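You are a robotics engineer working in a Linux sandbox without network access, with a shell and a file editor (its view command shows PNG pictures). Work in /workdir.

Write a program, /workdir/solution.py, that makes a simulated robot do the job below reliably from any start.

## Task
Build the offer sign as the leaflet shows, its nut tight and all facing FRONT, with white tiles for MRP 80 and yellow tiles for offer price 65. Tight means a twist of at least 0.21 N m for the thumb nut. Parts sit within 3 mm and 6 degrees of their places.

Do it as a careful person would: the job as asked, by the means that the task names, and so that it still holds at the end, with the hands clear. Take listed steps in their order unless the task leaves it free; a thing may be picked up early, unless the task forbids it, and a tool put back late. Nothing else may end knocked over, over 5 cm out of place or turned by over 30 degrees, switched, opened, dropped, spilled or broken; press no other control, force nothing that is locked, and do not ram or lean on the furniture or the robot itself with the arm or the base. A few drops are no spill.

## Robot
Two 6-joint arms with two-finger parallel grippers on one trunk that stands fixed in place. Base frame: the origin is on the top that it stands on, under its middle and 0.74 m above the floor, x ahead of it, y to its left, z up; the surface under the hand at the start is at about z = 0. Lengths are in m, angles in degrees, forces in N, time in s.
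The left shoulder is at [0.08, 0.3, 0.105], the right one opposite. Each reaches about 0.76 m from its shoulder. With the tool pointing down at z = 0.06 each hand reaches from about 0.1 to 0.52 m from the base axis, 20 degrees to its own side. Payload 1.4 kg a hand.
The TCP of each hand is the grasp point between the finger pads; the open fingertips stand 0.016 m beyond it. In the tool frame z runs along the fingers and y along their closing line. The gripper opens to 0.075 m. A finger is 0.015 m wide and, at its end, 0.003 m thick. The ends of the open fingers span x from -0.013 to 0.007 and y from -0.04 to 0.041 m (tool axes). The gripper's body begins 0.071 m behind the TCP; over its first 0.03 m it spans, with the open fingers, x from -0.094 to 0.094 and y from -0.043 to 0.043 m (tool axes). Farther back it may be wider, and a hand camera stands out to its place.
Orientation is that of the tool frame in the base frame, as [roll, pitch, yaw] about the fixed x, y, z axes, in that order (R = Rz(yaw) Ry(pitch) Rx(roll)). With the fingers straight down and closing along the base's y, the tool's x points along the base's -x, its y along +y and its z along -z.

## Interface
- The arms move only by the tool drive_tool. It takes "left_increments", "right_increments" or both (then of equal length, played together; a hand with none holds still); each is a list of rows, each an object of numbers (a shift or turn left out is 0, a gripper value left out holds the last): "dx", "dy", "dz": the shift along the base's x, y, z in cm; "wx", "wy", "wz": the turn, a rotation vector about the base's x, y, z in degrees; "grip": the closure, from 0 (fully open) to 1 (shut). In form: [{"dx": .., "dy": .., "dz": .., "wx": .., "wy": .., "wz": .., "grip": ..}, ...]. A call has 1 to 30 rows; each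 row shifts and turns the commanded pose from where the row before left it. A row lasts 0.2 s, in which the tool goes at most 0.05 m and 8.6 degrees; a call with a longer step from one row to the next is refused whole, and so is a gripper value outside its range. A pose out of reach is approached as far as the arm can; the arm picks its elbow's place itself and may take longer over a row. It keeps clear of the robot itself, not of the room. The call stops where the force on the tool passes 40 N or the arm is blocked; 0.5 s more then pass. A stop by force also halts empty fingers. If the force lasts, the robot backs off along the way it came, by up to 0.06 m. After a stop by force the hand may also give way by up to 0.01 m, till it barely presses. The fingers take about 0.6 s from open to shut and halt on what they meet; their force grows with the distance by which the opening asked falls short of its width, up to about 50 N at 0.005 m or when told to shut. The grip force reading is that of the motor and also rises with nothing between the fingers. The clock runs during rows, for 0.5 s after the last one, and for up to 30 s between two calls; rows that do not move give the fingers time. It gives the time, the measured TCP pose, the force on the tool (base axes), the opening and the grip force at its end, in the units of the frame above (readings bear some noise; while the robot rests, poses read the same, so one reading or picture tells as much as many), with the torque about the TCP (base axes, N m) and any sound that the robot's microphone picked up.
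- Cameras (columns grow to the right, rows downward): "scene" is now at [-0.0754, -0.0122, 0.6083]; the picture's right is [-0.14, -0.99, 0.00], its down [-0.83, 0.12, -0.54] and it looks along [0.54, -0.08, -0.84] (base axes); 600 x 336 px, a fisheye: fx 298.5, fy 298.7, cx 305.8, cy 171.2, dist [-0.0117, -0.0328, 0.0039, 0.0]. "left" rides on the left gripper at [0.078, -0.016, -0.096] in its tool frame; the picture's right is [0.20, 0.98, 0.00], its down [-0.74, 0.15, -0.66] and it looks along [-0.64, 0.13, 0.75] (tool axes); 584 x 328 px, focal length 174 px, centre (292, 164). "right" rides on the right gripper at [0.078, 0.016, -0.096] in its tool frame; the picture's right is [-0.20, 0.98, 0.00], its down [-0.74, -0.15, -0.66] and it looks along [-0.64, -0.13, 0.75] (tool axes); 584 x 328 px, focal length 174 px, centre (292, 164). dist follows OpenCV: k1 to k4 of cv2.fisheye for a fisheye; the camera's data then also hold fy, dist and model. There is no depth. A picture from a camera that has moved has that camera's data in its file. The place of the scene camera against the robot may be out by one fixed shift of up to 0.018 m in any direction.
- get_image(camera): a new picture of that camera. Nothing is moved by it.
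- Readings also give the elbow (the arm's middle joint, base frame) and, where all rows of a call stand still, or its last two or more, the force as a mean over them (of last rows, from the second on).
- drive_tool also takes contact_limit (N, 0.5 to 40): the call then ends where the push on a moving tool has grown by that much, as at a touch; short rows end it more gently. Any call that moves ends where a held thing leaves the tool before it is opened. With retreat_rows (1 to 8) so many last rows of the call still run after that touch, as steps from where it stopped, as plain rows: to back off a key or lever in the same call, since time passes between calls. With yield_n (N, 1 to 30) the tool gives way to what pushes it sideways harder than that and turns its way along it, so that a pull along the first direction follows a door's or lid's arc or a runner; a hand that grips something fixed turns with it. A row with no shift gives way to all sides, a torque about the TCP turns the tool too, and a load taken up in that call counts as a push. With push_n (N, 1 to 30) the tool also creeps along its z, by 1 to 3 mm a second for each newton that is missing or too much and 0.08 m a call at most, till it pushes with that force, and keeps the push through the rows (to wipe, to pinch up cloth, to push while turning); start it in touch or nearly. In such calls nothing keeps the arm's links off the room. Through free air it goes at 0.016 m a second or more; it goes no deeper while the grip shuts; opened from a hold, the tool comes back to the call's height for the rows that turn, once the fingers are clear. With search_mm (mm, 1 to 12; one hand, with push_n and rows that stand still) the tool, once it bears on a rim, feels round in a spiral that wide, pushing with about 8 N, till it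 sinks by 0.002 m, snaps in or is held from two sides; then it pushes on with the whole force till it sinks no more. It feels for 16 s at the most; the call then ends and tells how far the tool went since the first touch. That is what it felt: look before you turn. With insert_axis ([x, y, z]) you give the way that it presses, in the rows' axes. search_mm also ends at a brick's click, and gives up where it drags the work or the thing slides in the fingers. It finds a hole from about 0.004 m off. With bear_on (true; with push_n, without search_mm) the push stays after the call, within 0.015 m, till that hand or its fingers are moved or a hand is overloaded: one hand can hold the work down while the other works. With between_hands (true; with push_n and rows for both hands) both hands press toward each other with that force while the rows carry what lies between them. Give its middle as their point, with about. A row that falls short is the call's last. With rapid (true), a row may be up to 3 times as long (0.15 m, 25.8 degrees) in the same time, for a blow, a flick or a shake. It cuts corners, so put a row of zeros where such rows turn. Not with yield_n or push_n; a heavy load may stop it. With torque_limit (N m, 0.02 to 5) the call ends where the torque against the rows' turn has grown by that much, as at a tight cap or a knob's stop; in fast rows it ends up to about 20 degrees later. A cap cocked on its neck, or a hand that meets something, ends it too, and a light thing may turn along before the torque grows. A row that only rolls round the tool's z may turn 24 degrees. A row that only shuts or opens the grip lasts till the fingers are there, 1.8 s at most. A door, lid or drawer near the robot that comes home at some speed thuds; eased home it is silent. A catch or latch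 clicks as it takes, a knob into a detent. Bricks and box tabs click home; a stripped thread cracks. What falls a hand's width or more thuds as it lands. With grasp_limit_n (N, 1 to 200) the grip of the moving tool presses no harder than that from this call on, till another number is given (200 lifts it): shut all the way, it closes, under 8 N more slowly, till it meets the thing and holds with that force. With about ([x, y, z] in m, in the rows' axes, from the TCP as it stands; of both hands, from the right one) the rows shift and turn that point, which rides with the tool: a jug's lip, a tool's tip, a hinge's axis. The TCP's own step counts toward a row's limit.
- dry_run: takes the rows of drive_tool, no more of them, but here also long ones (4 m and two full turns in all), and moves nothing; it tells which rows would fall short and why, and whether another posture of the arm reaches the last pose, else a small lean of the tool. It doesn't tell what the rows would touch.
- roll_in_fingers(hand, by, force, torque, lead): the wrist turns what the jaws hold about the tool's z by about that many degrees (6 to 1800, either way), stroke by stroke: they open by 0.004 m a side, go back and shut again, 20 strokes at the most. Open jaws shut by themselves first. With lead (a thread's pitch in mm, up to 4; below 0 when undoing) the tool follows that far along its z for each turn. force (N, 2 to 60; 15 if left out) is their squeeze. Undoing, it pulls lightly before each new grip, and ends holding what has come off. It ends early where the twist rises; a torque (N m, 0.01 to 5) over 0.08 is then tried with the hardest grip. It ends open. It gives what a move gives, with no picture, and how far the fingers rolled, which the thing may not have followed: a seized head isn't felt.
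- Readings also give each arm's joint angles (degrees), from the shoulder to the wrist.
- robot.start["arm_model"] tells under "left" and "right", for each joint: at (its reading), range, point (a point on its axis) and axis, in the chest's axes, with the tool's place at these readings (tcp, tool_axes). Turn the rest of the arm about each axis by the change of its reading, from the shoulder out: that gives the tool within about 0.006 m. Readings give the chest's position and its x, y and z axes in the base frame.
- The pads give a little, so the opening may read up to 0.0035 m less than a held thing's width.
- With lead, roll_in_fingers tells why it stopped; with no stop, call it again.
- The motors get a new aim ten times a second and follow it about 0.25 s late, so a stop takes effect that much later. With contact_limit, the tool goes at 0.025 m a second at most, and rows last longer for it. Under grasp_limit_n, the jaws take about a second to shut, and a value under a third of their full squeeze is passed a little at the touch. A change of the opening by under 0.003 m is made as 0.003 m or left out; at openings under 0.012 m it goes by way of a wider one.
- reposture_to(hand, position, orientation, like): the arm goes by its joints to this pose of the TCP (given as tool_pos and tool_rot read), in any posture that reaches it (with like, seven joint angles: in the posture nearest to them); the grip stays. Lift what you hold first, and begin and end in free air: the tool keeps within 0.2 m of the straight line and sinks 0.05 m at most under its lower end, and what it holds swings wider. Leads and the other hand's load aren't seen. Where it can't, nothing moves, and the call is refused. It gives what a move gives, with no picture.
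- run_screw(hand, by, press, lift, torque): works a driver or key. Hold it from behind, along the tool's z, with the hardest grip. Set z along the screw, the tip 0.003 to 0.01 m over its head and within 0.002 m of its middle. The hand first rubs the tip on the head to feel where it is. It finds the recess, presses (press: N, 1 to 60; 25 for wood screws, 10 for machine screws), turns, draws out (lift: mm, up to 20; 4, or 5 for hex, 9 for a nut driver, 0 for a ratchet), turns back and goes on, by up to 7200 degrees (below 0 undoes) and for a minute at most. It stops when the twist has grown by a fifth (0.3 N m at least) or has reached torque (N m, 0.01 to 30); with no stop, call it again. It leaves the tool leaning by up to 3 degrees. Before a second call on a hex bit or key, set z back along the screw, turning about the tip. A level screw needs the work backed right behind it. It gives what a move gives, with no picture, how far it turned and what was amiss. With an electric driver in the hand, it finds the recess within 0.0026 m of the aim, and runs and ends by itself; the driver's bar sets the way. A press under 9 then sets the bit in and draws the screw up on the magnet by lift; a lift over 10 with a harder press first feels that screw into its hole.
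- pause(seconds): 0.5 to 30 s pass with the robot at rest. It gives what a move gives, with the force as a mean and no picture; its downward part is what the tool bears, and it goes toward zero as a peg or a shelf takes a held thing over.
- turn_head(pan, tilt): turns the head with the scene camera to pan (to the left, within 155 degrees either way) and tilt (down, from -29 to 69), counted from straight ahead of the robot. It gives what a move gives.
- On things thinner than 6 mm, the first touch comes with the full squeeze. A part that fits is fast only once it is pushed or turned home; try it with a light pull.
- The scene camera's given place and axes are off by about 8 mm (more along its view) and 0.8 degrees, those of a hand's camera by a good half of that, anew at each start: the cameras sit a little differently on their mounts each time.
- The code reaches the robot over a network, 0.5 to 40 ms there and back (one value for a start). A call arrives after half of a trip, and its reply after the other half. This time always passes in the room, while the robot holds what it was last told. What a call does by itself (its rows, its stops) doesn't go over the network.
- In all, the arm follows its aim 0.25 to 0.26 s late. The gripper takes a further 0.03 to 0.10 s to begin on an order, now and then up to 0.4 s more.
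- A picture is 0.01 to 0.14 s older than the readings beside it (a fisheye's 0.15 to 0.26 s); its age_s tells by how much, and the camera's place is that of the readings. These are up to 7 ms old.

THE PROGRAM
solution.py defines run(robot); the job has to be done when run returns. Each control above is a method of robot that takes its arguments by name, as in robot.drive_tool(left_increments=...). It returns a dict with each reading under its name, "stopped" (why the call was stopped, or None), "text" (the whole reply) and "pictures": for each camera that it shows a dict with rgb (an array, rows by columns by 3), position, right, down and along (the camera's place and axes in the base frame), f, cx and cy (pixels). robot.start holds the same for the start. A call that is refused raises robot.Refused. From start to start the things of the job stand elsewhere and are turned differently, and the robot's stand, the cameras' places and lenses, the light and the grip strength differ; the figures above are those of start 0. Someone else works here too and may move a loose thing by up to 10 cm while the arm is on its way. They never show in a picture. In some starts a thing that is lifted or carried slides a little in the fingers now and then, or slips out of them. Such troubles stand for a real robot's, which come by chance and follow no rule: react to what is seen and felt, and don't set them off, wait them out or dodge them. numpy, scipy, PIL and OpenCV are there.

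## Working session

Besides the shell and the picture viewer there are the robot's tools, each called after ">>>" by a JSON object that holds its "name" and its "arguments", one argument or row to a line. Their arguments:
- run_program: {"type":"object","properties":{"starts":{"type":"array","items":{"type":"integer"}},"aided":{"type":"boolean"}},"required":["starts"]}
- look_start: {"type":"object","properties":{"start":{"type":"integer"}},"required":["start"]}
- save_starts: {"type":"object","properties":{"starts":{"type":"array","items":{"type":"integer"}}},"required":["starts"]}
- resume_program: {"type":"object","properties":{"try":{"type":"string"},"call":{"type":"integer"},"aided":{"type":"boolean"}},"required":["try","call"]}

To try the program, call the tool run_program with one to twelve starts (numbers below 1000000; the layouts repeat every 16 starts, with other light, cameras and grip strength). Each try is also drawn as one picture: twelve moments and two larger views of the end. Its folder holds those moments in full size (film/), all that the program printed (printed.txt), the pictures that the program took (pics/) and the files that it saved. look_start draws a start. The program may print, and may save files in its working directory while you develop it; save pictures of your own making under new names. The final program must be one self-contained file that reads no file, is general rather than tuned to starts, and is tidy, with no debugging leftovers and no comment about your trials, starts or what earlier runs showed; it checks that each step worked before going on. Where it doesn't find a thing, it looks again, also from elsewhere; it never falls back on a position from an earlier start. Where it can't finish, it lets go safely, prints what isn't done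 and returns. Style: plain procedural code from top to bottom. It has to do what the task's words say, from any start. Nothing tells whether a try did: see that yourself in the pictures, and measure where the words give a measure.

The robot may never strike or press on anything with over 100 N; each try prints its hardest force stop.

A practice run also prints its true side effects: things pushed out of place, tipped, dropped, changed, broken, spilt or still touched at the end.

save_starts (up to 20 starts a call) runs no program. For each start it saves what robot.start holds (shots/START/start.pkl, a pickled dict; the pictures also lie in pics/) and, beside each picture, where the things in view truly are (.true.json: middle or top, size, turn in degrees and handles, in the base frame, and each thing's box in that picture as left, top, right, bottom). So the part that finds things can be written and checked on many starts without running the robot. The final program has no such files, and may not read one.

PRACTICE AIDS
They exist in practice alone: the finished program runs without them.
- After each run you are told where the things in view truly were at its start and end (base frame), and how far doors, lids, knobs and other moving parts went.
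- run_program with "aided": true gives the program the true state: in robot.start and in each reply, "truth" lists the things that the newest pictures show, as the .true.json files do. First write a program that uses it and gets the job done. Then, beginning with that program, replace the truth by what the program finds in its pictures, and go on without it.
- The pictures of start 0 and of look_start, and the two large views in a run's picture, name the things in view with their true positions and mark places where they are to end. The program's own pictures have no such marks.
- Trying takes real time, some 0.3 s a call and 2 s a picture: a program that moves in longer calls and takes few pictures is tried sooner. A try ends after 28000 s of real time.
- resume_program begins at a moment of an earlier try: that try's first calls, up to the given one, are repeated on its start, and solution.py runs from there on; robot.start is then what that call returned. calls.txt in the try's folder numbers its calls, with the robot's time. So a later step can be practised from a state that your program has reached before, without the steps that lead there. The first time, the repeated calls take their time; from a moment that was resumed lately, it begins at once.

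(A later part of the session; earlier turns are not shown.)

```bash
cd /workdir && cat src/c_parts.py src/d_hand.py src/e_pic.py
```

```text
from b_arm import *
# ---------------------------------------------------------------- parts
# Each part stands on z = 0 of its own frame and faces -y. A row of edges holds a point, its
# tangent, the normals of the faces to its left and right, and their materials.

RED, YELLOW, GREEN, WOOD, DARK, PALE, HOLE, METAL = range(8)
FOOT_TOP, ROD_TOP = 0.016, 0.136
COLUMN_HEIGHT, RAIL_HEIGHT, NUT_HEIGHT, TILE_HEIGHT, HEADER_HEIGHT = 0.07, 0.034, 0.016, 0.062, 0.13
SLOT_X, LEG_X = (-0.094, -0.052, 0.052, 0.094), 0.126
RACK_FLOOR, RACK_TOP, STAND_TOP = 0.006, 0.022, 0.028
RACK_PLACES = [(x, y) for y in (-0.035, 0.035) for x in (-0.05, 0, 0.05)]


def line(start, end, left, right, materials, count):
    start, end = np.array(start, float), np.array(end, float)
    tangent = (end - start) / np.linalg.norm(end - start)
    return [np.r_[start + (end - start) * t, tangent, left, right, materials]
            for t in np.linspace(0, 1, count + 2)[1:-1]]


def rectangle(x, y, width, depth):
    return np.array([[-1, -1], [1, -1], [1, 1], [-1, 1]]) * [width / 2, depth / 2] + [x, y]


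def outline(corners, z, normal, materials, counts, printed=False):
    edges = []
    for k, (a, b) in enumerate(zip(corners, np.roll(corners, -1, 0))):
        side = normal if printed else np.cross(np.r_[b - a, 0] / np.linalg.norm(b - a), normal)
        edges += line(np.r_[a, z], np.r_[b, z], normal, side, materials, counts[k % 2])
    return edges


def block(x, width, depth, low, high, material, counts, top=True, bottom=True):
    corners, both = rectangle(x, 0, width, depth), (material, material)
    edges = outline(corners, high, Z, both, counts) if top else []
    edges += outline(corners[::-1], low, -Z, both, counts) if bottom else []
    for corner, left, right in zip(corners, (-X, -Y, X, Y), (-Y, X, Y, -X)):
        edges += line(np.r_[corner, low], np.r_[corner, high], left, right, both, counts[2])
    return edges


def ring(centre, radius, normal, outward, materials, count, start=0.0, sweep=2 * np.pi):
    spokes = [np.array([np.cos(a), np.sin(a), 0]) for a in start + (np.arange(count) + 0.5) / count * sweep]
    return [np.r_[centre + radius * u, np.cross(normal, outward * u), normal, outward * u, materials] for u in spokes]


def solid(corners):
    """Convex body round the corners: inside, planes[:, :3] @ p + planes[:, 3] is negative for each plane."""
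    return SimpleNamespace(corners=np.array(corners), planes=np.unique(ConvexHull(corners).equations.round(6), axis=0))


def prism(corners, low, high):
    return solid([[x, y, z] for x, y in corners for z in (low, high)])


def box(x, width, depth, low, high):
    return prism(rectangle(x, 0, width, depth), low, high)


def cylinder(radius, low, high):
    return prism(apply(turn(2, np.arange(16) * np.pi / 8), radius * X)[:, :2], low, high)


def model(edges, solids=(), rods=(), creases=True):
    """Rods are upright cylinders on the part's axis: radius, bottom, top, material, samples."""
    solids = list(solids) + [cylinder(*rod[:3]) for rod in rods]
    return SimpleNamespace(edges=np.array(edges), solids=solids, rods=rods, creases=creases)


def foot_model():
    x, y, radius, dark = 0.0614, 0.0364, 0.0182, (DARK, DARK)
    edges = outline(rectangle(0, -0.038, 0.09, 0.02), FOOT_TOP, Z, (YELLOW, DARK), (14, 6), printed=True)
    for normal, z in ((Z, 0.0155), (-Z, 0.0026)):
        for k, corner in enumerate(((x, y), (-x, y), (-x, -y), (x, -y))):
            edges += ring(np.r_[corner, z], radius, normal, 1, dark, 4, k * np.pi / 2, np.pi / 2)
        for out, half, far, count in ((X, y, x, 10), (-X, y, x, 10), (Y, x, y, 16), (-Y, x, y, 16)):
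            along, middle = np.cross(normal, out) * half, out * (far + radius) + z * Z
            edges += line(middle - along, middle + along, normal, out, dark, count)
    plate = prism(np.vstack([rectangle(0, 0, 0.134, 0.109), rectangle(0, 0, 0.159, 0.084)]), 0.003, 0.0155)
    return model(edges, [plate], [(0.004, FOOT_TOP, ROD_TOP, METAL, 16)], creases=False)


def rail_model():
    edges = block(0, 0.276, 0.028, 0, RAIL_HEIGHT, RED, (40, 5, 5))
    for x in SLOT_X:
        edges += outline(rectangle(x, 0, 0.0375, 0.0135)[::-1], RAIL_HEIGHT, Z, (RED, HOLE), (6, 3))
    for x in (-LEG_X, LEG_X):
        edges += outline(rectangle(x, 0, 0.0135, 0.0135)[::-1], RAIL_HEIGHT, Z, (RED, HOLE), (3, 3))
    edges += ring(RAIL_HEIGHT * Z, 0.0047, Z, -1, (RED, HOLE), 10)
    return model(edges, [box(0, 0.276, 0.028, 0, RAIL_HEIGHT)])


def header_model():
    low, stripe = 0.071, 0.0767
    edges = block(0, 0.2605, 0.012, stripe, HEADER_HEIGHT, GREEN, (40, 2, 9), bottom=False)
    for side in (-1, 1):
        face, along = side * 0.006 * Y, side * X
        edges += line(face - 0.13 * along + stripe * Z, face + 0.13 * along + stripe * Z,
                      side * Y, side * Y, (YELLOW, GREEN), 30)
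        edges += line(face + 0.118 * along + low * Z, face - 0.118 * along + low * Z,
                      side * Y, -Z, (YELLOW, GREEN), 30)
        edges += block(side * LEG_X, 0.012, 0.012, 0, low, GREEN, (3, 3, 12), top=False)
    legs = [box(side * LEG_X, 0.012, 0.012, 0, low) for side in (-1, 1)]
    return model(edges, [box(0, 0.2605, 0.012, low, HEADER_HEIGHT)] + legs)


def column_model():
    top = COLUMN_HEIGHT * Z
    edges = ring(top, 0.013, Z, 1, (PALE, METAL), 24) + ring(top, 0.0045, Z, -1, (PALE, HOLE), 14)
    edges += ring(0 * Z, 0.013, -Z, 1, (METAL, METAL), 20)
    return model(edges, rods=[(0.013, 0, COLUMN_HEIGHT, METAL, 14)])


def nut_model():
    top = NUT_HEIGHT * Z
    edges = ring(top, 0.0157, Z, 1, (DARK, DARK), 24) + ring(top, 0.0041, Z, -1, (DARK, HOLE), 10)
    edges += ring(0.004 * Z, 0.0157, -Z, 1, (DARK, DARK), 24)
    return model(edges, rods=[(0.0157, 0.004, NUT_HEIGHT, DARK, 3)])


def block_model(width, depth, height, material, counts):
    return model(block(0, width, depth, 0, height, material, counts), [box(0, width, depth, 0, height)])


MODELS = {
    "foot": foot_model(), "rail": rail_model(), "header": header_model(),
    "column": column_model(), "nut": nut_model(),
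    "white": block_model(0.036, 0.012, TILE_HEIGHT, PALE, (7, 3, 12)),
    "yellow": block_model(0.036, 0.012, TILE_HEIGHT, YELLOW, (7, 3, 12)),
    "rack": block_model(0.165, 0.115, RACK_TOP, WOOD, (20, 14, 4)),
    "stand": block_model(0.3, 0.04, STAND_TOP, WOOD, (30, 6, 4)),
}

from c_parts import *
# ---------------------------------------------------------------- the robot's own shape

OPEN = 0.075
# A finger is a tapering plate; its corners are given in the tool's frame with its pad on y = 0.
FINGER_OUTER = np.array([[6.85, 3, 11], [7.36, 6.98, -13.2], [7.48, 22.6, -51]]) * MM
FINGER_FAR = np.array([[-5.69, -0.56, 13.9], [-52.4, 2.06, -39]]) * MM
FINGER_TIP = np.array([[7, 0, 16], [7, 3, 16], [-7, 0, 16], [-7, 3, 16]]) * MM
FINGER_WAIST = np.array([[7.5, 0, -13], [7.5, 7, -13], [-31, 0, -13], [-31, 7, -13]]) * MM
FINGER_ROOT = np.array([[9, 0, -68], [9, 29, -68], [-80, 0, -68], [-80, 29, -68]]) * MM
BODY = solid([[x, y, z] for x in (-0.094, 0.008) for y in (-0.05, 0.05) for z in (-0.066, -0.1)])
LINK_SOLIDS = ([box(0, 0.075, 0.085, -0.045, 0.3)], [box(0.125, 0.31, 0.07, 0.0, 0.095)],
               [box(0, 0.07, 0.07, -0.07, 0.035), box(0.027, 0.122, 0.066, -0.107, -0.04)],
               [cylinder(0.034, -0.07, 0.02)])
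MOUNTINGS = [("pole", np.eye(4), [cylinder(0.056, 0, 0.05), box(-0.005, 0.07, 0.07, 0, 0.5)])] + [
    ("base", BASE[hand], [cylinder(0.045, -0.105, 0), box(0, 0.08, 0.21, -0.105, -0.095)]) for hand in HANDS]


def camera_solids(hand):
    """The hand's camera and the stalk that it sits on."""
    middle = np.array([0.083, -0.017 * SIDE[hand], -0.102])
    cube = np.array([[x, y, z] for x in (-1, 1) for y in (-1, 1) for z in (-1, 1)])
    return [solid(middle + 0.02 * cube), solid(np.vstack([middle + 0.007 * cube, [-0.02, 0, -0.125] + 0.007 * cube]))]


def finger_model(side):
    """The finger on that side of the tool's y, with the edges that the hand's own camera sees."""
    flip, dark, edges = np.array([1, side, 1]), (DARK, DARK), []
    for a, b, left, right, count in ((FINGER_OUTER[1], FINGER_OUTER[0], X, Y + 0.2 * Z, 8),
                                     (FINGER_OUTER[2], FINGER_OUTER[1], X, Y + 0.4 * Z, 16),
                                     (FINGER_FAR[0], FINGER_FAR[1], -Y, Z - X, 20)):
        start, end = (a, b)[::side]
        edges += line(start * flip, end * flip, left * flip, right * flip, dark, count)
    halves = ((FINGER_TIP, FINGER_WAIST), (FINGER_WAIST, FINGER_ROOT))
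    return model(edges, [solid(np.vstack(half) * flip) for half in halves], creases=False)


FINGERS = {side: finger_model(side) for side in (-1, 1)}
CAMERA_SOLIDS = {hand: camera_solids(hand) for hand in HANDS}
from d_hand import *
# ---------------------------------------------------------------- pictures

EDGE_BIAS = 0.2  # pixels by which blur moves an edge toward its darker side


def project(pic, points):
    """Pixels of points given in the camera's frame."""
    x, y, z = np.moveaxis(points, -1, 0)
    if pic.dist is None:
        scale = 1 / np.maximum(z, MM)
    else:
        radius = np.hypot(x, y) + 1e-12
        angle = np.arctan2(radius, z)
        scale = angle * np.polyval(pic.dist, angle ** 2) / radius
    return np.stack([x * scale, y * scale], -1) * pic.focal + pic.centre


def sight_lines(pic, pixels):
    """Directions, in the camera's frame, in which the pixels look."""
    flat = (pixels - pic.centre) / pic.focal
    if pic.dist is None:
        return np.concatenate([flat, np.ones_like(flat[..., :1])], -1)
    angle = radius = np.linalg.norm(flat, axis=-1, keepdims=True) + 1e-12
    for _ in range(8):
        angle = radius / np.polyval(pic.dist, angle ** 2)
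    return np.concatenate([flat * np.sin(angle) / radius, np.cos(angle)], -1)


def sample(image, pixels):
    pixels = pixels.astype(np.float32)
    return cv2.remap(image, pixels[..., 0], pixels[..., 1], cv2.INTER_LINEAR, borderMode=cv2.BORDER_REPLICATE)


def in_frame(pic, points, margin=3):
    pixels = project(pic, points)
    return (points[..., 2] > 0.02) & (pixels > margin).all(-1) & (pixels < pic.size - 1 - margin).all(-1)


def table_colour(pic, eye):
    """Colour of the bare table top, or None where too little of it shows."""
    rows, columns = np.mgrid[2:pic.size[1]:5, 2:pic.size[0]:5]
    lines = sight_lines(pic, np.stack([columns, rows], -1)) @ eye[:3, :3].T
    spots = eye[:3, 3] - lines * eye[2, 3] / np.minimum(lines[..., 2:], -0.001)
    colours = pic.rgb[rows, columns]
    bright = colours.max(-1)
    bare = (np.abs(spots[..., :2] - [0.26, 0]) < [0.26, 0.42]).all(-1) & (bright > 80) & (colours.min(-1) > 0.68 * bright)
    return np.median(colours[bare], 0) if bare.sum() > 150 else None


def material_maps(colours):
    """Likeness to each material of colours that are given relative to the table top's."""
    r, g, b = np.moveaxis(colours, -1, 0)
    top = colours.max(-1)
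    r_g, g_b, r_b = (r - g) / (top + 0.06), (g - b) / (top + 0.06), (r - b) / (top + 0.06)
    maps = np.ones(top.shape + (8,), np.float32)
    maps[..., RED] = ramp(r_g, 0.22, 0.42) * ramp(g_b, 0.17, 0.08)
    maps[..., YELLOW] = ramp(np.minimum(r_b, g_b), 0.35, 0.55) * ramp(r_g, 0.2, 0.1) * ramp(top, 0.25, 0.4)
    maps[..., GREEN] = ramp(-r_g, 0.03, 0.11) * ramp(g_b, 0.05, 0.15) * ramp(top, 0.85, 0.65)
    maps[..., WOOD] = ramp(r_b, 0.12, 0.25) * ramp(r_g, 0.05, 0.12) * ramp(r_g, 0.45, 0.35) * ramp(g_b, 0.03, 0.08)
    maps[..., DARK] = ramp(top, 0.72, 0.48) * ramp(np.maximum(r_b, g_b), 0.2, 0.08)
    maps[..., PALE] = ramp(np.maximum(r_b, g_b), 0.02, -0.08) * ramp(top, 0.45, 0.7)
    return maps


def facing_edges(part, eye):
    """The part's edges that face an eye in its frame: point, tangent, material on the left and on the right.

    The right material is -1 on the part's outline, where something else lies behind the edge.
    """
    edges = part.edges
    view = eye - edges[:, :3]
    view /= np.linalg.norm(view, axis=1, keepdims=True)
    left, right = (edges[:, 6:9] * view).sum(1), (edges[:, 9:12] * view).sum(1)
    left_seen, right_seen, rim = left > 0.02, right > 0.02, edges[:, 13] == HOLE
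    crease = (np.minimum(left, right) > 0.1) & (part.creases | (edges[:, 12] != edges[:, 13]))
    keep = np.where(rim, left > 0.15, (left_seen != right_seen) | crease)
    rows = [np.c_[edges[:, :3], edges[:, 3:6] * np.where(left_seen, 1, -1)[:, None],
                  np.where(left_seen, edges[:, 12], edges[:, 13]), np.where(crease | rim, edges[:, 13], -1)][keep]]
    distance = np.hypot(eye[0], eye[1])
    for radius, low, high, material, count in part.rods:
        for side in (-1, 1) if distance > 1.2 * radius else ():
            angle = np.arctan2(eye[1], eye[0]) + side * np.arccos(radius / distance)
            rows += [[radius * np.cos(angle), radius * np.sin(angle), z, 0, 0, side, material, -1]
                     for z in np.linspace(low, high, count + 2)[1:-1]]
    return np.vstack(rows)


def hides(solids, eye, points, grow):
    """Which of the points the solids hide from the eye, all in one frame."""
    hidden = np.zeros(len(points), bool)
    for planes in (body.planes for body in solids):
        rate = (points - eye) @ planes[:, :3].T + 1e-12
        crossing = (grow - planes[:, 3] - planes[:, :3] @ eye) / rate
        enter, leave = np.where(rate < 0, crossing, 0).max(1), np.where(rate > 0, crossing, 1).min(1)
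        hidden |= np.maximum(enter, 0) < np.minimum(leave, 1)
    return hidden


def find_edges(pic, edges, spread):
    """Looks along each edge sample's normal for the step that suits its materials: offset and trust."""
    reach = int(5 * max(0.8, spread.max())) + 5
    steps = np.arange(-reach, reach + 1) * 0.5
    at = edges.pixel[:, None] + steps[:, None] * edges.normal[:, None]
    along = edges.normal[:, None, ::-1] * [1, -1]
    colours = sum(sample(pic.rgb, at + k * along) for k in (-1, 0, 1)) / 3
    maps = np.concatenate([sample(pic.maps[..., :4], at), sample(pic.maps[..., 4:], at)], -1)
    each = np.arange(len(at))
    left, right = maps[each, :, edges.left], maps[each, :, edges.right]
    change = colours[:, 6:-4] - colours[:, 4:-6]
    strength = np.linalg.norm(change, axis=2)
    beyond = np.select(
        [edges.right[:, None] == HOLE, edges.right[:, None] >= 0, edges.left[:, None] == METAL],
        [change[..., 0] < 0, np.maximum(right[:, 9:-1], right[:, 8:-2]), 1.0],
        1 - 0.85 * np.minimum(left[:, 9:-1], left[:, 8:-2]))
    trust = np.maximum(left[:, 1:-9], left[:, 2:-8]) * beyond * strength / (strength + 14)
    trust[:, 1:-1] *= (strength[:, 1:-1] >= strength[:, :-2]) & (strength[:, 1:-1] > strength[:, 2:])
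    trust[:, [0, -1]] = 0
    strongest = cv2.dilate(strength, np.ones((1, 9), np.uint8)) + 1e-6
    rank = trust * (strength / strongest) ** 2 * np.exp(-0.5 * (steps[5:-5] / spread[:, None]) ** 2)
    best = np.clip(rank.argmax(1), 1, rank.shape[1] - 2)
    a, b, c = (strength[each, best + k] for k in (-1, 0, 1))
    offset = steps[5:-5][best] + 0.25 * np.clip((a - c) / np.minimum(a - 2 * b + c, -1e-6), -1, 1)
    offset += EDGE_BIAS * np.sign(change[each, best].sum(1))
    return offset, trust[each, best] * (rank[each, best] > 0.01)
```

```bash
cd /workdir && cat src/f_filter.py src/g_fit.py
```

```text
from e_pic import *
# ---------------------------------------------------------------- the estimate
# Each thing has a pose on a parent (the table, a hand or another thing) and six states: a twist in its own frame.

TILES = [f"tile {k}" for k in range(len(RACK_PLACES))]
PARTS = ["foot", "rail", "header", "rack", "stand", "nut", "column"] + TILES
CAMERAS = ["scene camera", "left camera", "right camera"]
STATES = 2 * len(ARM_SPREAD) + 6 * len(PARTS + CAMERAS)


def spread_of(x, y, z, roll, pitch, yaw):
    """Standard deviations of a twist, from millimetres and degrees."""
    return np.array([x * MM, y * MM, z * MM, roll * DEG, pitch * DEG, yaw * DEG])


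def read_pose(reading, hand):
    pose = shift(*reading[hand + "_tool_pos"])
    pose[:3, :3] = Rotation.from_euler("xyz", reading[hand + "_tool_rot"], degrees=True).as_matrix()
    return pose


def given_eye(picture):
    pose = shift(*picture["position"])
    pose[:3, :3] = Rotation.from_matrix(np.c_[picture["right"], picture["down"], picture["along"]]).as_matrix()
    return pose


def new_state(robot):
    s = SimpleNamespace(robot=robot, reading=robot.start, arms={}, things={}, cov=np.zeros((STATES, STATES)),
                        table={}, clutter=None)
    for k, hand in enumerate(HANDS):
        pose, at = read_pose(robot.start, hand), slice(k * len(ARM_SPREAD), (k + 1) * len(ARM_SPREAD))
        q = backward(hand, pose)
        s.arms[hand] = SimpleNamespace(at=at, errors=ARM_MEAN.copy(), q=q, aim=q, slack=np.zeros(6),
                                       sticks=np.array([-STICTION, STICTION]),
                                       width=robot.start[hand + "_width"])
        s.cov[at, at] = np.diag(ARM_SPREAD ** 2)
        mount = inverse(pose) @ given_eye(robot.start["pictures"][hand])
        enter(s, hand + " camera", hand, mount, spread_of(5, 5, 5, 0.45, 0.45, 0.45))
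    return s


def enter(s, name, parent, pose, spread, kind=None):
    """Puts a thing into the estimate and forgets what was known of it."""
    first = 2 * len(ARM_SPREAD) + 6 * (PARTS + CAMERAS).index(name)
    at = slice(first, first + 6)
    s.things[name] = SimpleNamespace(at=at, parent=parent, pose=pose, model=MODELS.get(kind or name), kind=kind or name)
    s.cov[at], s.cov[:, at] = 0, 0
    s.cov[at, at] = np.diag(spread ** 2)


def loosen(s, name, spread, about=(0, 0, 0)):
    """Allows for a small unseen move of a thing about a point of its own."""
    root = adjoint(shift(*about)) * spread
    s.cov[s.things[name].at, s.things[name].at] += root @ root.T


def pose_of(s, name):
    if name in HANDS:
        return true_pose(s, name, s.arms[name].q)
    return np.eye(4) if name == "table" else pose_of(s, s.things[name].parent) @ s.things[name].pose


def slope_of(s, name):
    """Twist of a hand or thing, in its own frame, for a change of each state."""
    slope = np.zeros((6, STATES))
    if name in HANDS:
        arm = s.arms[name]
        q = arm.q + joint_errors(name, arm, arm.q)
        twists = joint_twists(name, q)
        slope[:, arm.at] = np.hstack([adjoint(inverse(forward(name, q)) @ BASE[name]), twists,
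                                      twists * weight_levers(name, arm.q), -twists * arm.slack, twists])
    elif name != "table":
        thing = s.things[name]
        slope = adjoint(inverse(thing.pose)) @ slope_of(s, thing.parent)
        slope[:, thing.at] += np.eye(6)
    return slope


def relative(s, name, seen_from):
    """Pose of one thing in another's frame, and its slope."""
    pose = inverse(pose_of(s, seen_from)) @ pose_of(s, name)
    return pose, slope_of(s, name) - adjoint(inverse(pose)) @ slope_of(s, seen_from)


def hand_over(s, name, parent):
    """Lets a thing ride on another parent from now on, where it is."""
    thing = s.things[name]
    pose, slope = relative(s, name, parent)
    change = np.eye(STATES)
    change[thing.at] = slope
    s.cov = change @ s.cov @ change.T
    thing.pose, thing.parent = pose, parent


def nudge(s, change):
    for arm in s.arms.values():
        arm.errors = arm.errors + change[arm.at]
    for thing in s.things.values():
        thing.pose = thing.pose @ from_twist(change[thing.at])


def observe(s, name, seen_from, pose, weight, offset=np.eye(4)):
    """Takes in that a frame on the thing has this pose in another's frame, with the given information matrix."""
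    values, vectors = np.linalg.eigh(weight)
    root, total = (vectors * np.sqrt(np.maximum(values, 0))).T, np.zeros(STATES)
    for _ in range(2):
        now, slope = relative(s, name, seen_from)
        slope = root @ adjoint(inverse(offset)) @ slope
        gain = s.cov @ slope.T @ np.linalg.inv(slope @ s.cov @ slope.T + np.eye(6))
        change = gain @ (root @ to_twist(inverse(now @ offset) @ pose) + slope @ total) - total
        nudge(s, change)
        total += change
    s.cov -= gain @ slope @ s.cov
    s.cov = (s.cov + s.cov.T) / 2


def renew_play(s, hand, spread):
    """After a move, the joints' play is another one."""
    arm = s.arms[hand]
    at = slice(arm.at.start + PLAY.start, arm.at.stop)
    arm.errors[PLAY] = 0
    s.cov[at], s.cov[:, at] = 0, 0
    s.cov[at, at] = np.eye(6) * spread ** 2


def finger_offset(s, hand, side):
    return shift(0, side * s.arms[hand].width / 2, 0)


def hand_bodies(s, hand):
    """Name, pose and solids of each piece of an arm."""
    arm, tool = s.arms[hand], pose_of(s, hand)
    poses = base_error(hand, arm.errors) @ np.array(links(hand, arm.q + joint_errors(hand, arm, arm.q)))
    bodies = [(hand + " link", pose, solids) for pose, solids in zip(poses, LINK_SOLIDS)]
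    bodies += [(f"{hand} finger {side}", tool @ finger_offset(s, hand, side), FINGERS[side].solids) for side in FINGERS]
    return bodies + [(hand + " body", tool, [BODY]), (hand + " camera", tool, CAMERA_SOLIDS[hand])]


def all_bodies(s):
    parts = [(name, pose_of(s, name), s.things[name].model.solids) for name in PARTS if name in s.things]
    return parts + hand_bodies(s, "left") + hand_bodies(s, "right") + MOUNTINGS
from f_filter import *
# ---------------------------------------------------------------- fitting the parts to a picture

PIXEL_NOISE = 0.9
FIT_SLACK = spread_of(0.12, 0.12, 0.12, 0.06, 0.06, 0.06)  # what one picture can't tell, however many edges it has


def prepare(s, camera, picture):
    """A picture with its lens data and material maps."""
    rgb = picture["rgb"].astype(np.float32)
    pic = SimpleNamespace(camera=camera + " camera", rgb=rgb, size=np.array(rgb.shape[1::-1]), slopes={},
                          focal=np.array([picture["f"], picture.get("fy", picture["f"])]),
                          centre=np.array([picture["cx"], picture["cy"]]) - 0.5,
                          dist=np.r_[picture["dist"][::-1], 1] if picture.get("model") == "fisheye" else None)
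    colour = table_colour(pic, pose_of(s, pic.camera))
    if colour is not None:
        s.table[camera] = colour
    pic.table = s.table.get(camera, np.full(3, np.percentile(rgb, 70))).astype(np.float32)
    pic.maps = material_maps(cv2.GaussianBlur(rgb, (0, 0), 0.6) / pic.table)
    return pic


def unhidden(pic, bodies, name, eye, points):
    """Which points, given in the camera's frame, lie in the picture with nothing before them."""
    keep = in_frame(pic, points)
    for other, pose, solids in bodies:
        if other != pic.camera and keep.any():
            local = inverse(pose) @ eye
            grow = -0.4 * MM if other == name else 0.8 * MM
            keep[keep] = ~hides(solids, local[:3, 3], apply(local, points[keep]), grow)
    return keep


def visible_rows(pic, bodies, name, part, eye, view):
    """The edges of a part that show when it has the pose `view` in the camera's frame."""
    rows = facing_edges(part, inverse(view)[:3, 3])
    bodies = [body for body in bodies if body[0] != name] + [(name, eye @ view, part.solids)]
    rows = rows[unhidden(pic, bodies, name, eye, apply(view, rows[:, :3]))]
    sight = rows[:, :3] - inverse(view)[:3, 3]
    return rows[np.linalg.norm(np.cross(sight, rows[:, 3:6]), axis=1) > 0.3 * np.linalg.norm(sight, axis=1)]


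def edge_image(pic, rows, view):
    """Pixels and normals of the edge samples, and how the pixels move with a twist of the part."""
    pixel = project(pic, apply(view, rows[:, :3]))
    moves = np.stack([project(pic, apply(view, rows[:, :3] + 1e-6 * axis)) - pixel for axis in np.eye(3)], -1) / 1e-6
    tangent = np.einsum("nij,nj->ni", moves, rows[:, 3:6])
    normal = tangent[:, ::-1] * [-1, 1] / np.linalg.norm(tangent, axis=1, keepdims=True)
    motion = np.concatenate([moves, np.cross(rows[:, None, :3], moves)], -1)
    left, right = rows[:, 6].astype(int), rows[:, 7].astype(int)
    return SimpleNamespace(pixel=pixel, normal=normal, motion=motion, slope=np.einsum("ni,nij->nj", normal, motion),
                           left=left, right=right, border=(left < HOLE) & (left != right) & (right != HOLE))


def material_slopes(pic, blur):
    if blur not in pic.slopes:
        maps = cv2.GaussianBlur(pic.maps[..., :HOLE], (0, 0), blur)
        pic.slopes[blur] = np.stack(np.gradient(maps, axis=(1, 0)), -1) * blur * 2.5
    return pic.slopes[blur]


def rough_twist(pic, edges, cov):
    """Random search, within the covariance, for the twist that lays the outline on its material's border."""
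    values, vectors = np.linalg.eigh(cov)
    root, use = vectors * np.sqrt(np.maximum(values, 0)), edges.border
    motion, random = edges.motion[use] @ root, np.random.default_rng(0)
    best, scale, reach = np.zeros(6), 1.0, np.sqrt((motion ** 2).sum() / use.sum())
    while reach * scale > 1:
        tries = best + scale * np.vstack([np.zeros(6), random.normal(size=(1500, 6))])
        pixels = np.rint(edges.pixel[use] + np.einsum("nij,kj->kni", motion, tries)).astype(int)
        columns, rows = np.moveaxis(np.clip(pixels, 0, pic.size - 1), -1, 0)
        slopes = material_slopes(pic, int(np.clip(0.6 * reach * scale + 0.5, 1, 4)))[rows, columns, edges.left[use]]
        score = -np.minimum((slopes * edges.normal[use]).sum(-1), 0.2).mean(1)
        best, scale = tries[np.argmax(score - 0.008 * (tries ** 2).sum(1))], 0.4 * scale
    return root @ best


def fit_part(pic, bodies, name, part, eye, view, cov):
    """Fits a part's edges, starting from its expected pose in the camera's frame; None if too little shows."""
    rows = visible_rows(pic, bodies, name, part, eye, view)
    edges = edge_image(pic, rows, view)
    if edges.border.sum() < 10:
        return None
    prior = np.linalg.inv(cov + np.diag(FIT_SLACK ** 2))
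    twist, widest = rough_twist(pic, edges, cov), 3.0
    for step in range(6):
        fitted = view @ from_twist(twist)
        if step in (0, 3):
            rows = visible_rows(pic, bodies, name, part, eye, fitted)
            if len(rows) < 10:
                return None
        edges = edge_image(pic, rows, fitted)
        spread = np.clip(np.sqrt(np.einsum("ni,ij,nj->n", edges.slope, cov, edges.slope)), 0.9, max(widest, 0.9))
        offset, trust = find_edges(pic, edges, spread)
        change = np.zeros(6)
        for _ in range(3):
            weights = trust / (1 + ((offset - edges.slope @ change) / (0.6 * spread)) ** 2) ** 2 / PIXEL_NOISE ** 2
            weight = edges.slope.T @ (edges.slope * weights[:, None])
            pull = edges.slope.T @ (weights * offset)
            change = np.linalg.solve(weight + prior, pull - prior @ twist)
        twist, widest = twist + change, 0.7 * widest
    found = (trust > 0.2) & (np.abs(offset - edges.slope @ change) < 1)
    inside = np.rint(np.clip(edges.pixel - 2 * edges.normal, 0, pic.size - 1)).astype(int)[edges.border]
    measured = np.linalg.solve(weight + 1e-3 * prior, pull + 1e-3 * prior @ change)
    return SimpleNamespace(
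        view=fitted @ from_twist(change), measured=fitted @ from_twist(measured), edges=edges, found=found,
        weight=weight @ np.linalg.inv(np.eye(6) + np.diag(FIT_SLACK ** 2) @ weight),
        share=found[edges.border].sum() / max(edges.border.sum(), 10), surprise=twist @ prior @ twist,
        filled=pic.maps[inside[:, 1], inside[:, 0], edges.left[edges.border]].sum() / max(len(inside), 1))


def fits_well(fit):
    return fit is not None and fit.share > 0.45 and fit.surprise < 45


def fit_into_estimate(s, pic, name, label, part, offset=np.eye(4)):
    """Fits a part that rides on `name` and, if it fits, takes it into the estimate."""
    view, slope = relative(s, name, pic.camera)
    slope = adjoint(inverse(offset)) @ slope
    fit = fit_part(pic, all_bodies(s), label, part, pose_of(s, pic.camera), view @ offset, slope @ s.cov @ slope.T)
    if fits_well(fit):
        weight = (fit.weight + fit.weight.T) / 2
        if name in HANDS:
            weight = weight @ np.linalg.inv(np.eye(6) + np.diag(spread_of(0.4, 0.25, 0.6, 0.3, 0.3, 0.3) ** 2) @ weight)
        observe(s, name, pic.camera, fit.measured, weight, offset)
    return fit


def fit_fingers(s, pic, hand):
    """The open fingers in the hand's own picture tell how the camera sits on it."""
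    for side, finger in FINGERS.items():
        fit_into_estimate(s, pic, hand, f"{hand} finger {side}", finger, finger_offset(s, hand, side))


def fit_picture(s, pic, names=PARTS):
    """Takes all parts that show into the estimate; gives the fit of each, None where it doesn't show."""
    fits = {}
    for again in (False, True):
        for name in names:
            if name in s.things and not (again and (fits[name] is None or fits_well(fits[name]))):
                fits[name] = fit_into_estimate(s, pic, name, name, s.things[name].model)
    return fits
```

```bash
cd /workdir && cat src/h_find.py src/i_move.py
```

```text
from g_fit import *
# ---------------------------------------------------------------- finding things on the table

CELL = 0.003
GRID = np.stack(np.meshgrid(np.arange(-0.06, 0.69, CELL), np.arange(-0.63, 0.63, CELL), indexing="ij"), -1)
TOPS = {"foot": FOOT_TOP, "rail": 0.026, "rack": RACK_TOP, "stand": STAND_TOP, "nut": 0.012, "column": COLUMN_HEIGHT}
ROUND = ("nut", "column")
ON_TABLE = spread_of(6, 6, 0.1, 0.05, 0.05, 3)


def pattern(name, x, y):
    """Where each material speaks for the part, or against it, in a view from above."""
    def within(width, depth, at_x=0.0, at_y=0.0):
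        return 1.0 * ((np.abs(x - at_x) < width / 2) & (np.abs(y - at_y) < depth / 2))

    def between(inner, outer):
        return 1.0 * ((np.hypot(x, y) >= inner) & (np.hypot(x, y) < outer))

    if name == "foot":
        label = within(0.09, 0.02, 0, -0.038)
        return {DARK: 2 * within(0.158, 0.108) - within(0.19, 0.14) - label, YELLOW: 3 * label}
    if name == "rail":
        return {RED: 1.5 * within(0.276, 0.03) - 0.5 * within(0.31, 0.05)}
    if name == "rack":
        return {WOOD: 1.6 * within(0.165, 0.115) - 0.6 * within(0.19, 0.14)}
    if name == "stand":
        return {WOOD: 1.5 * within(0.3, 0.04) - 0.5 * within(0.33, 0.06)}
    if name == "nut":
        return {DARK: between(0, 0.015) - 0.5 * between(0.02, 0.028)}
    return {PALE: between(0.006, 0.012) - 0.3 * between(0.016, 0.023), DARK: 6 * between(0, 0.0035) - between(0.007, 0.012)}


def top_view(pic, eye, bodies, height):
    """The material maps on a level plane, and where that plane shows."""
    points = apply(inverse(eye), np.concatenate([GRID, np.full(GRID.shape[:2] + (1,), height)], -1))
    pixels = project(pic, points)
    coarse = points[::2, ::2]
    shows = unhidden(pic, bodies, None, eye, coarse.reshape(-1, 3)).reshape(coarse.shape[:2])
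    maps = np.concatenate([sample(pic.maps[..., :4], pixels), sample(pic.maps[..., 4:], pixels)], -1)
    return maps, np.kron(shows, np.ones((2, 2), bool))[:GRID.shape[0], :GRID.shape[1]]


def candidates(pic, eye, bodies, name, allowed):
    """The poses on the table at which the picture looks most like the part."""
    maps, shows = top_view(pic, eye, bodies, TOPS[name])
    half = 10 if name in ROUND else 56
    spots = np.stack(np.meshgrid(*[np.arange(-half, half + 1) * CELL] * 2, [0], indexing="ij"), -1)[:, :, 0]
    yaws = [0] if name in ROUND else np.arange(0, 360 if name == "foot" else 180, 5) * DEG
    scores = np.zeros((len(yaws),) + GRID.shape[:2], np.float32)
    for score, yaw in zip(scores, yaws):
        local = apply(turn(2, -yaw), spots)
        for material, weights in pattern(name, local[..., 0], local[..., 1]).items():
            score += cv2.filter2D(maps[..., material] * shows, -1, weights, borderType=cv2.BORDER_CONSTANT)
    best, poses = scores.max(0) * allowed, []
    while len(poses) < (8 if name in ROUND else 3) and best.max() > 3:
        at = np.unravel_index(best.argmax(), best.shape)
        poses.append(shift(*GRID[at], 0) @ turn(2, yaws[scores[:, at[0], at[1]].argmax()]))
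        best[np.linalg.norm(GRID - GRID[at], axis=-1) < 0.025] = 0
    return poses


def depth_in(solids, points):
    """How deep each point lies inside the solids; negative outside, by no more than its distance."""
    return np.max([-(points @ body.planes[:, :3].T + body.planes[:, 3]).max(-1) for body in solids], 0)


def find(s, pic, name, near=None):
    """Searches the picture for a part that stands on the table, and enters it if it is there."""
    eye, part = pose_of(s, pic.camera), MODELS[name]
    riders = [other for other, thing in s.things.items() if thing.parent == name]
    bodies = [body for body in all_bodies(s) if body[0] not in riders + [name]]
    allowed = (np.abs(GRID - [0.33, 0]) < [0.29, 0.5]).all(-1)
    if near is not None:
        allowed &= np.linalg.norm(GRID - near[:2], axis=-1) < 0.16
    spread, best, best_score = ON_TABLE * np.r_[np.ones(5), name not in ROUND], None, 0.0
    for pose in candidates(pic, eye, bodies, name, allowed):
        middle = pose[:3, 3] + 0.008 * Z
        if any(depth_in(solids, apply(inverse(place), middle)) > -0.008 for _, place, solids in bodies):
            continue
        fit = fit_part(pic, bodies, name, part, eye, inverse(eye) @ pose, np.diag(spread ** 2))
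        if fits_well(fit) and likeness(pic, name, fit) > best_score:
            best, best_score = eye @ fit.view, likeness(pic, name, fit)
    pic.score = best_score
    if best_score < 0.5:
        return False
    enter(s, name, "table", shift(*best[:2, 3], 0) @ turn(2, yaw_of(best)), spread * [2, 2, 1, 1, 1, 1])
    return True


def likeness(pic, name, fit):
    """How well a fit shows that the part is there; the column must also show its dark bore."""
    if name != "column":
        return fit.share * min(1, fit.found.sum() / 25)
    spokes = apply(turn(2, np.arange(12) * np.pi / 6), 0.009 * X)
    pixels = project(pic, apply(fit.view, np.vstack([np.zeros(3), spokes]) + COLUMN_HEIGHT * Z))
    light = sample(pic.rgb, pixels[None])[0].sum(1) / pic.table.sum()
    return fit.share * ramp(np.sort(light[1:])[1] - light[0], 0.1, 0.3)


def map_clutter(s, pic):
    """Distance field of all that stands about and is no part of the job: pale cards lean back, the rest is cartons."""
    eye = pose_of(s, pic.camera)
    colours = cv2.GaussianBlur(pic.rgb, (0, 0), 1) / pic.table
    light = colours.mean(-1) + 1e-3
    blue, green = (colours[..., 2] - colours[..., 0]) / light, np.abs(colours[..., 1] / light - 1)
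    tinted = (np.abs(blue) > 0.07) | (green > 0.045) | (light < 0.5)
    cards = (blue > 0.06) & (blue < 0.3) & (green < 0.04) & (light > 0.65)
    cards = ndimage.grey_closing(ndimage.binary_opening(cards, np.ones((4, 4))).astype(np.float32), 25)
    points = apply(inverse(eye), np.concatenate([GRID[::2, ::2], 0 * GRID[::2, ::2, :1]], -1))
    pixels = project(pic, points)
    shows = unhidden(pic, all_bodies(s), None, eye, points.reshape(-1, 3)).reshape(points.shape[:2])
    taken = sample(np.maximum(ndimage.grey_closing(tinted.astype(np.float32), 3), cards), pixels) > 0.5
    taken = ndimage.grey_opening(taken & ndimage.grey_erosion(shows, 5), 3)
    leaning = np.minimum(2.8 * 2 * CELL * (ndimage.distance_transform_edt(taken) + 0.5), 0.28)
    heights = taken * np.where(ndimage.binary_dilation(sample(cards, pixels) > 0.5, iterations=2), leaning, 0.09)
    s.clutter = 2 * CELL * (ndimage.distance_transform_edt(heights[..., None] <= np.arange(60) * 2 * CELL) - 0.5)
from h_find import *
# ---------------------------------------------------------------- driving the arms
# The joints stick till the command leads them by STICTION, so each command is given that lead.

ROW_SHIFT, ROW_TURN = 0.04, 7.5 * DEG


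def take_reading(s, reading):
    s.reading = reading
    for hand, arm in s.arms.items():
        q = backward(hand, read_pose(reading, hand))
        if np.abs(q - arm.q).max() > 0.08 * DEG:
            renew_play(s, hand, 0.07 * DEG)
            arm.slack = np.clip(arm.slack + (q - arm.q) / (0.2 * DEG), -1, 1)
        arm.q, arm.width = q, reading[hand + "_width"]


def rows_through(hand, aims, pace=1.0):
    """Rows for drive_tool that lead through the joint angles, each within a row's limits."""
    rows = []
    for a, b in zip(aims, aims[1:]):
        poses = forward(hand, np.linspace(a, b, 9))
        far = np.linalg.norm(np.diff(poses[:, :3, 3], axis=0), axis=1).max() / ROW_SHIFT
        turned = Rotation.from_matrix(poses[1:, :3, :3] @ inverse(poses[:-1, :3, :3])).magnitude().max() / ROW_TURN
        poses = forward(hand, np.linspace(a, b, int(8 * max(far, turned, np.abs(b - a).max() / 8 / ROW_TURN) / pace) + 2))
        shifts = 100 * np.diff(poses[:, :3, 3], axis=0)
        turns = Rotation.from_matrix(poses[1:, :3, :3] @ inverse(poses[:-1, :3, :3])).as_rotvec(degrees=True)
        rows += [dict(zip(("dx", "dy", "dz", "wx", "wy", "wz"), row)) for row in np.c_[shifts, turns].tolist()]
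    return rows


def drive(s, hand, aims, pace=1.0, rest=1, opening=None, **options):
    """Commands the joint angles one after the other; tells why the arm stopped early, or None."""
    arm = s.arms[hand]
    aims = [arm.aim] + [np.clip(aim, JOINT_LOW - 0.3 * DEG, JOINT_HIGH + 0.3 * DEG) for aim in aims]
    rows = rows_through(hand, aims, pace) + [{} for _ in range(rest)]
    if opening is not None:
        rows[0]["grip"] = float(np.clip(1 - opening / OPEN, 0, 1))
    for first in range(0, len(rows), 30):
        take_reading(s, s.robot.drive_tool(**{hand + "_increments": rows[first:first + 30]}, **options))
        if s.reading["stopped"]:
            arm.aim = arm.q.copy()
            return s.reading["stopped"]
    arm.aim = aims[-1]
    return None


def with_lead(arm, path):
    """Commands that bring the sticking joints along the path."""
    aims, at, lead = [], arm.q, arm.aim - arm.q
    for q in path:
        moves = np.abs(q - at) > 0.1 * DEG
        lead = np.where(moves, np.where(q > at, arm.sticks[1], arm.sticks[0]), lead)
        at = np.where(moves, q, at)
        aims.append(at + lead)
    return aims


JOINT_SETS = np.array(list(np.ndindex(*[2] * 6)), bool)[1:]


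def settle(s, hand, goal, point, tolerance, tries=10):
    """Brings a frame that rides on the tool to the goal, within a tolerance for each of its six freedoms.

    No joint can be set finer than about a tenth of a degree, so each try moves as few of them as it can.
    """
    arm, extra = s.arms[hand], np.zeros(6)
    for attempt in range(tries + 1):
        error = to_twist(inverse(pose_of(s, hand) @ point) @ goal) / tolerance
        if np.abs(error).max() < 1 or attempt == tries:
            return np.abs(error).max()
        slope = adjoint(inverse(point)) @ joint_twists(hand, arm.q) / tolerance[:, None]
        options = []
        for joints in JOINT_SETS:
            part, step = slope[:, joints], np.zeros(6)
            step[joints] = np.linalg.solve(part.T @ part + np.eye(joints.sum()) / (4 * DEG) ** 2, part.T @ error)
            step = np.clip(arm.q + step, JOINT_LOW, JOINT_HIGH + 0.3 * DEG) - arm.q
            scatter = (slope ** 2) @ (joints * (0.12 * DEG) ** 2)
            options.append((((error - slope @ step) ** 2 + scatter).sum() + 0.02 * joints.sum(), step))
        step = min(options, key=lambda option: option[0])[1]
        before, way = arm.q, (step > 0).astype(int)
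        lead = np.where(step != 0, arm.sticks[way, range(6)] + extra * (extra * step > 0), arm.sticks.mean(0))
        if drive(s, hand, [arm.q + step + lead], rest=2):
            return np.inf
        moved = (arm.q - before) * np.sign(step) > 0.13 * DEG
        surprise = moved * np.clip(arm.aim - arm.q - arm.sticks[way, range(6)], -0.6 * DEG, 0.6 * DEG)
        arm.sticks += surprise * np.where(np.arange(2)[:, None] == way, 0.55, 0.15)
        extra = np.where(moved, 0, extra * (extra * step > 0) + 0.12 * DEG * np.sign(step))


def follow(s, hand, path, **options):
    return drive(s, hand, with_lead(s.arms[hand], path), **options)


def look(s, camera, names=PARTS):
    """Takes a picture into the estimate; gives it, with the fits of the parts."""
    pic = prepare(s, camera, s.robot.get_image(camera=camera)["pictures"][camera])
    if camera in HANDS and s.arms[camera].width > 0.03 and not held_by(s, camera):
        fit_fingers(s, pic, camera)
    pic.fits = fit_picture(s, pic, names)
    return pic


def held_by(s, hand):
    return next((name for name in PARTS if name in s.things and s.things[name].parent == hand), None)
```

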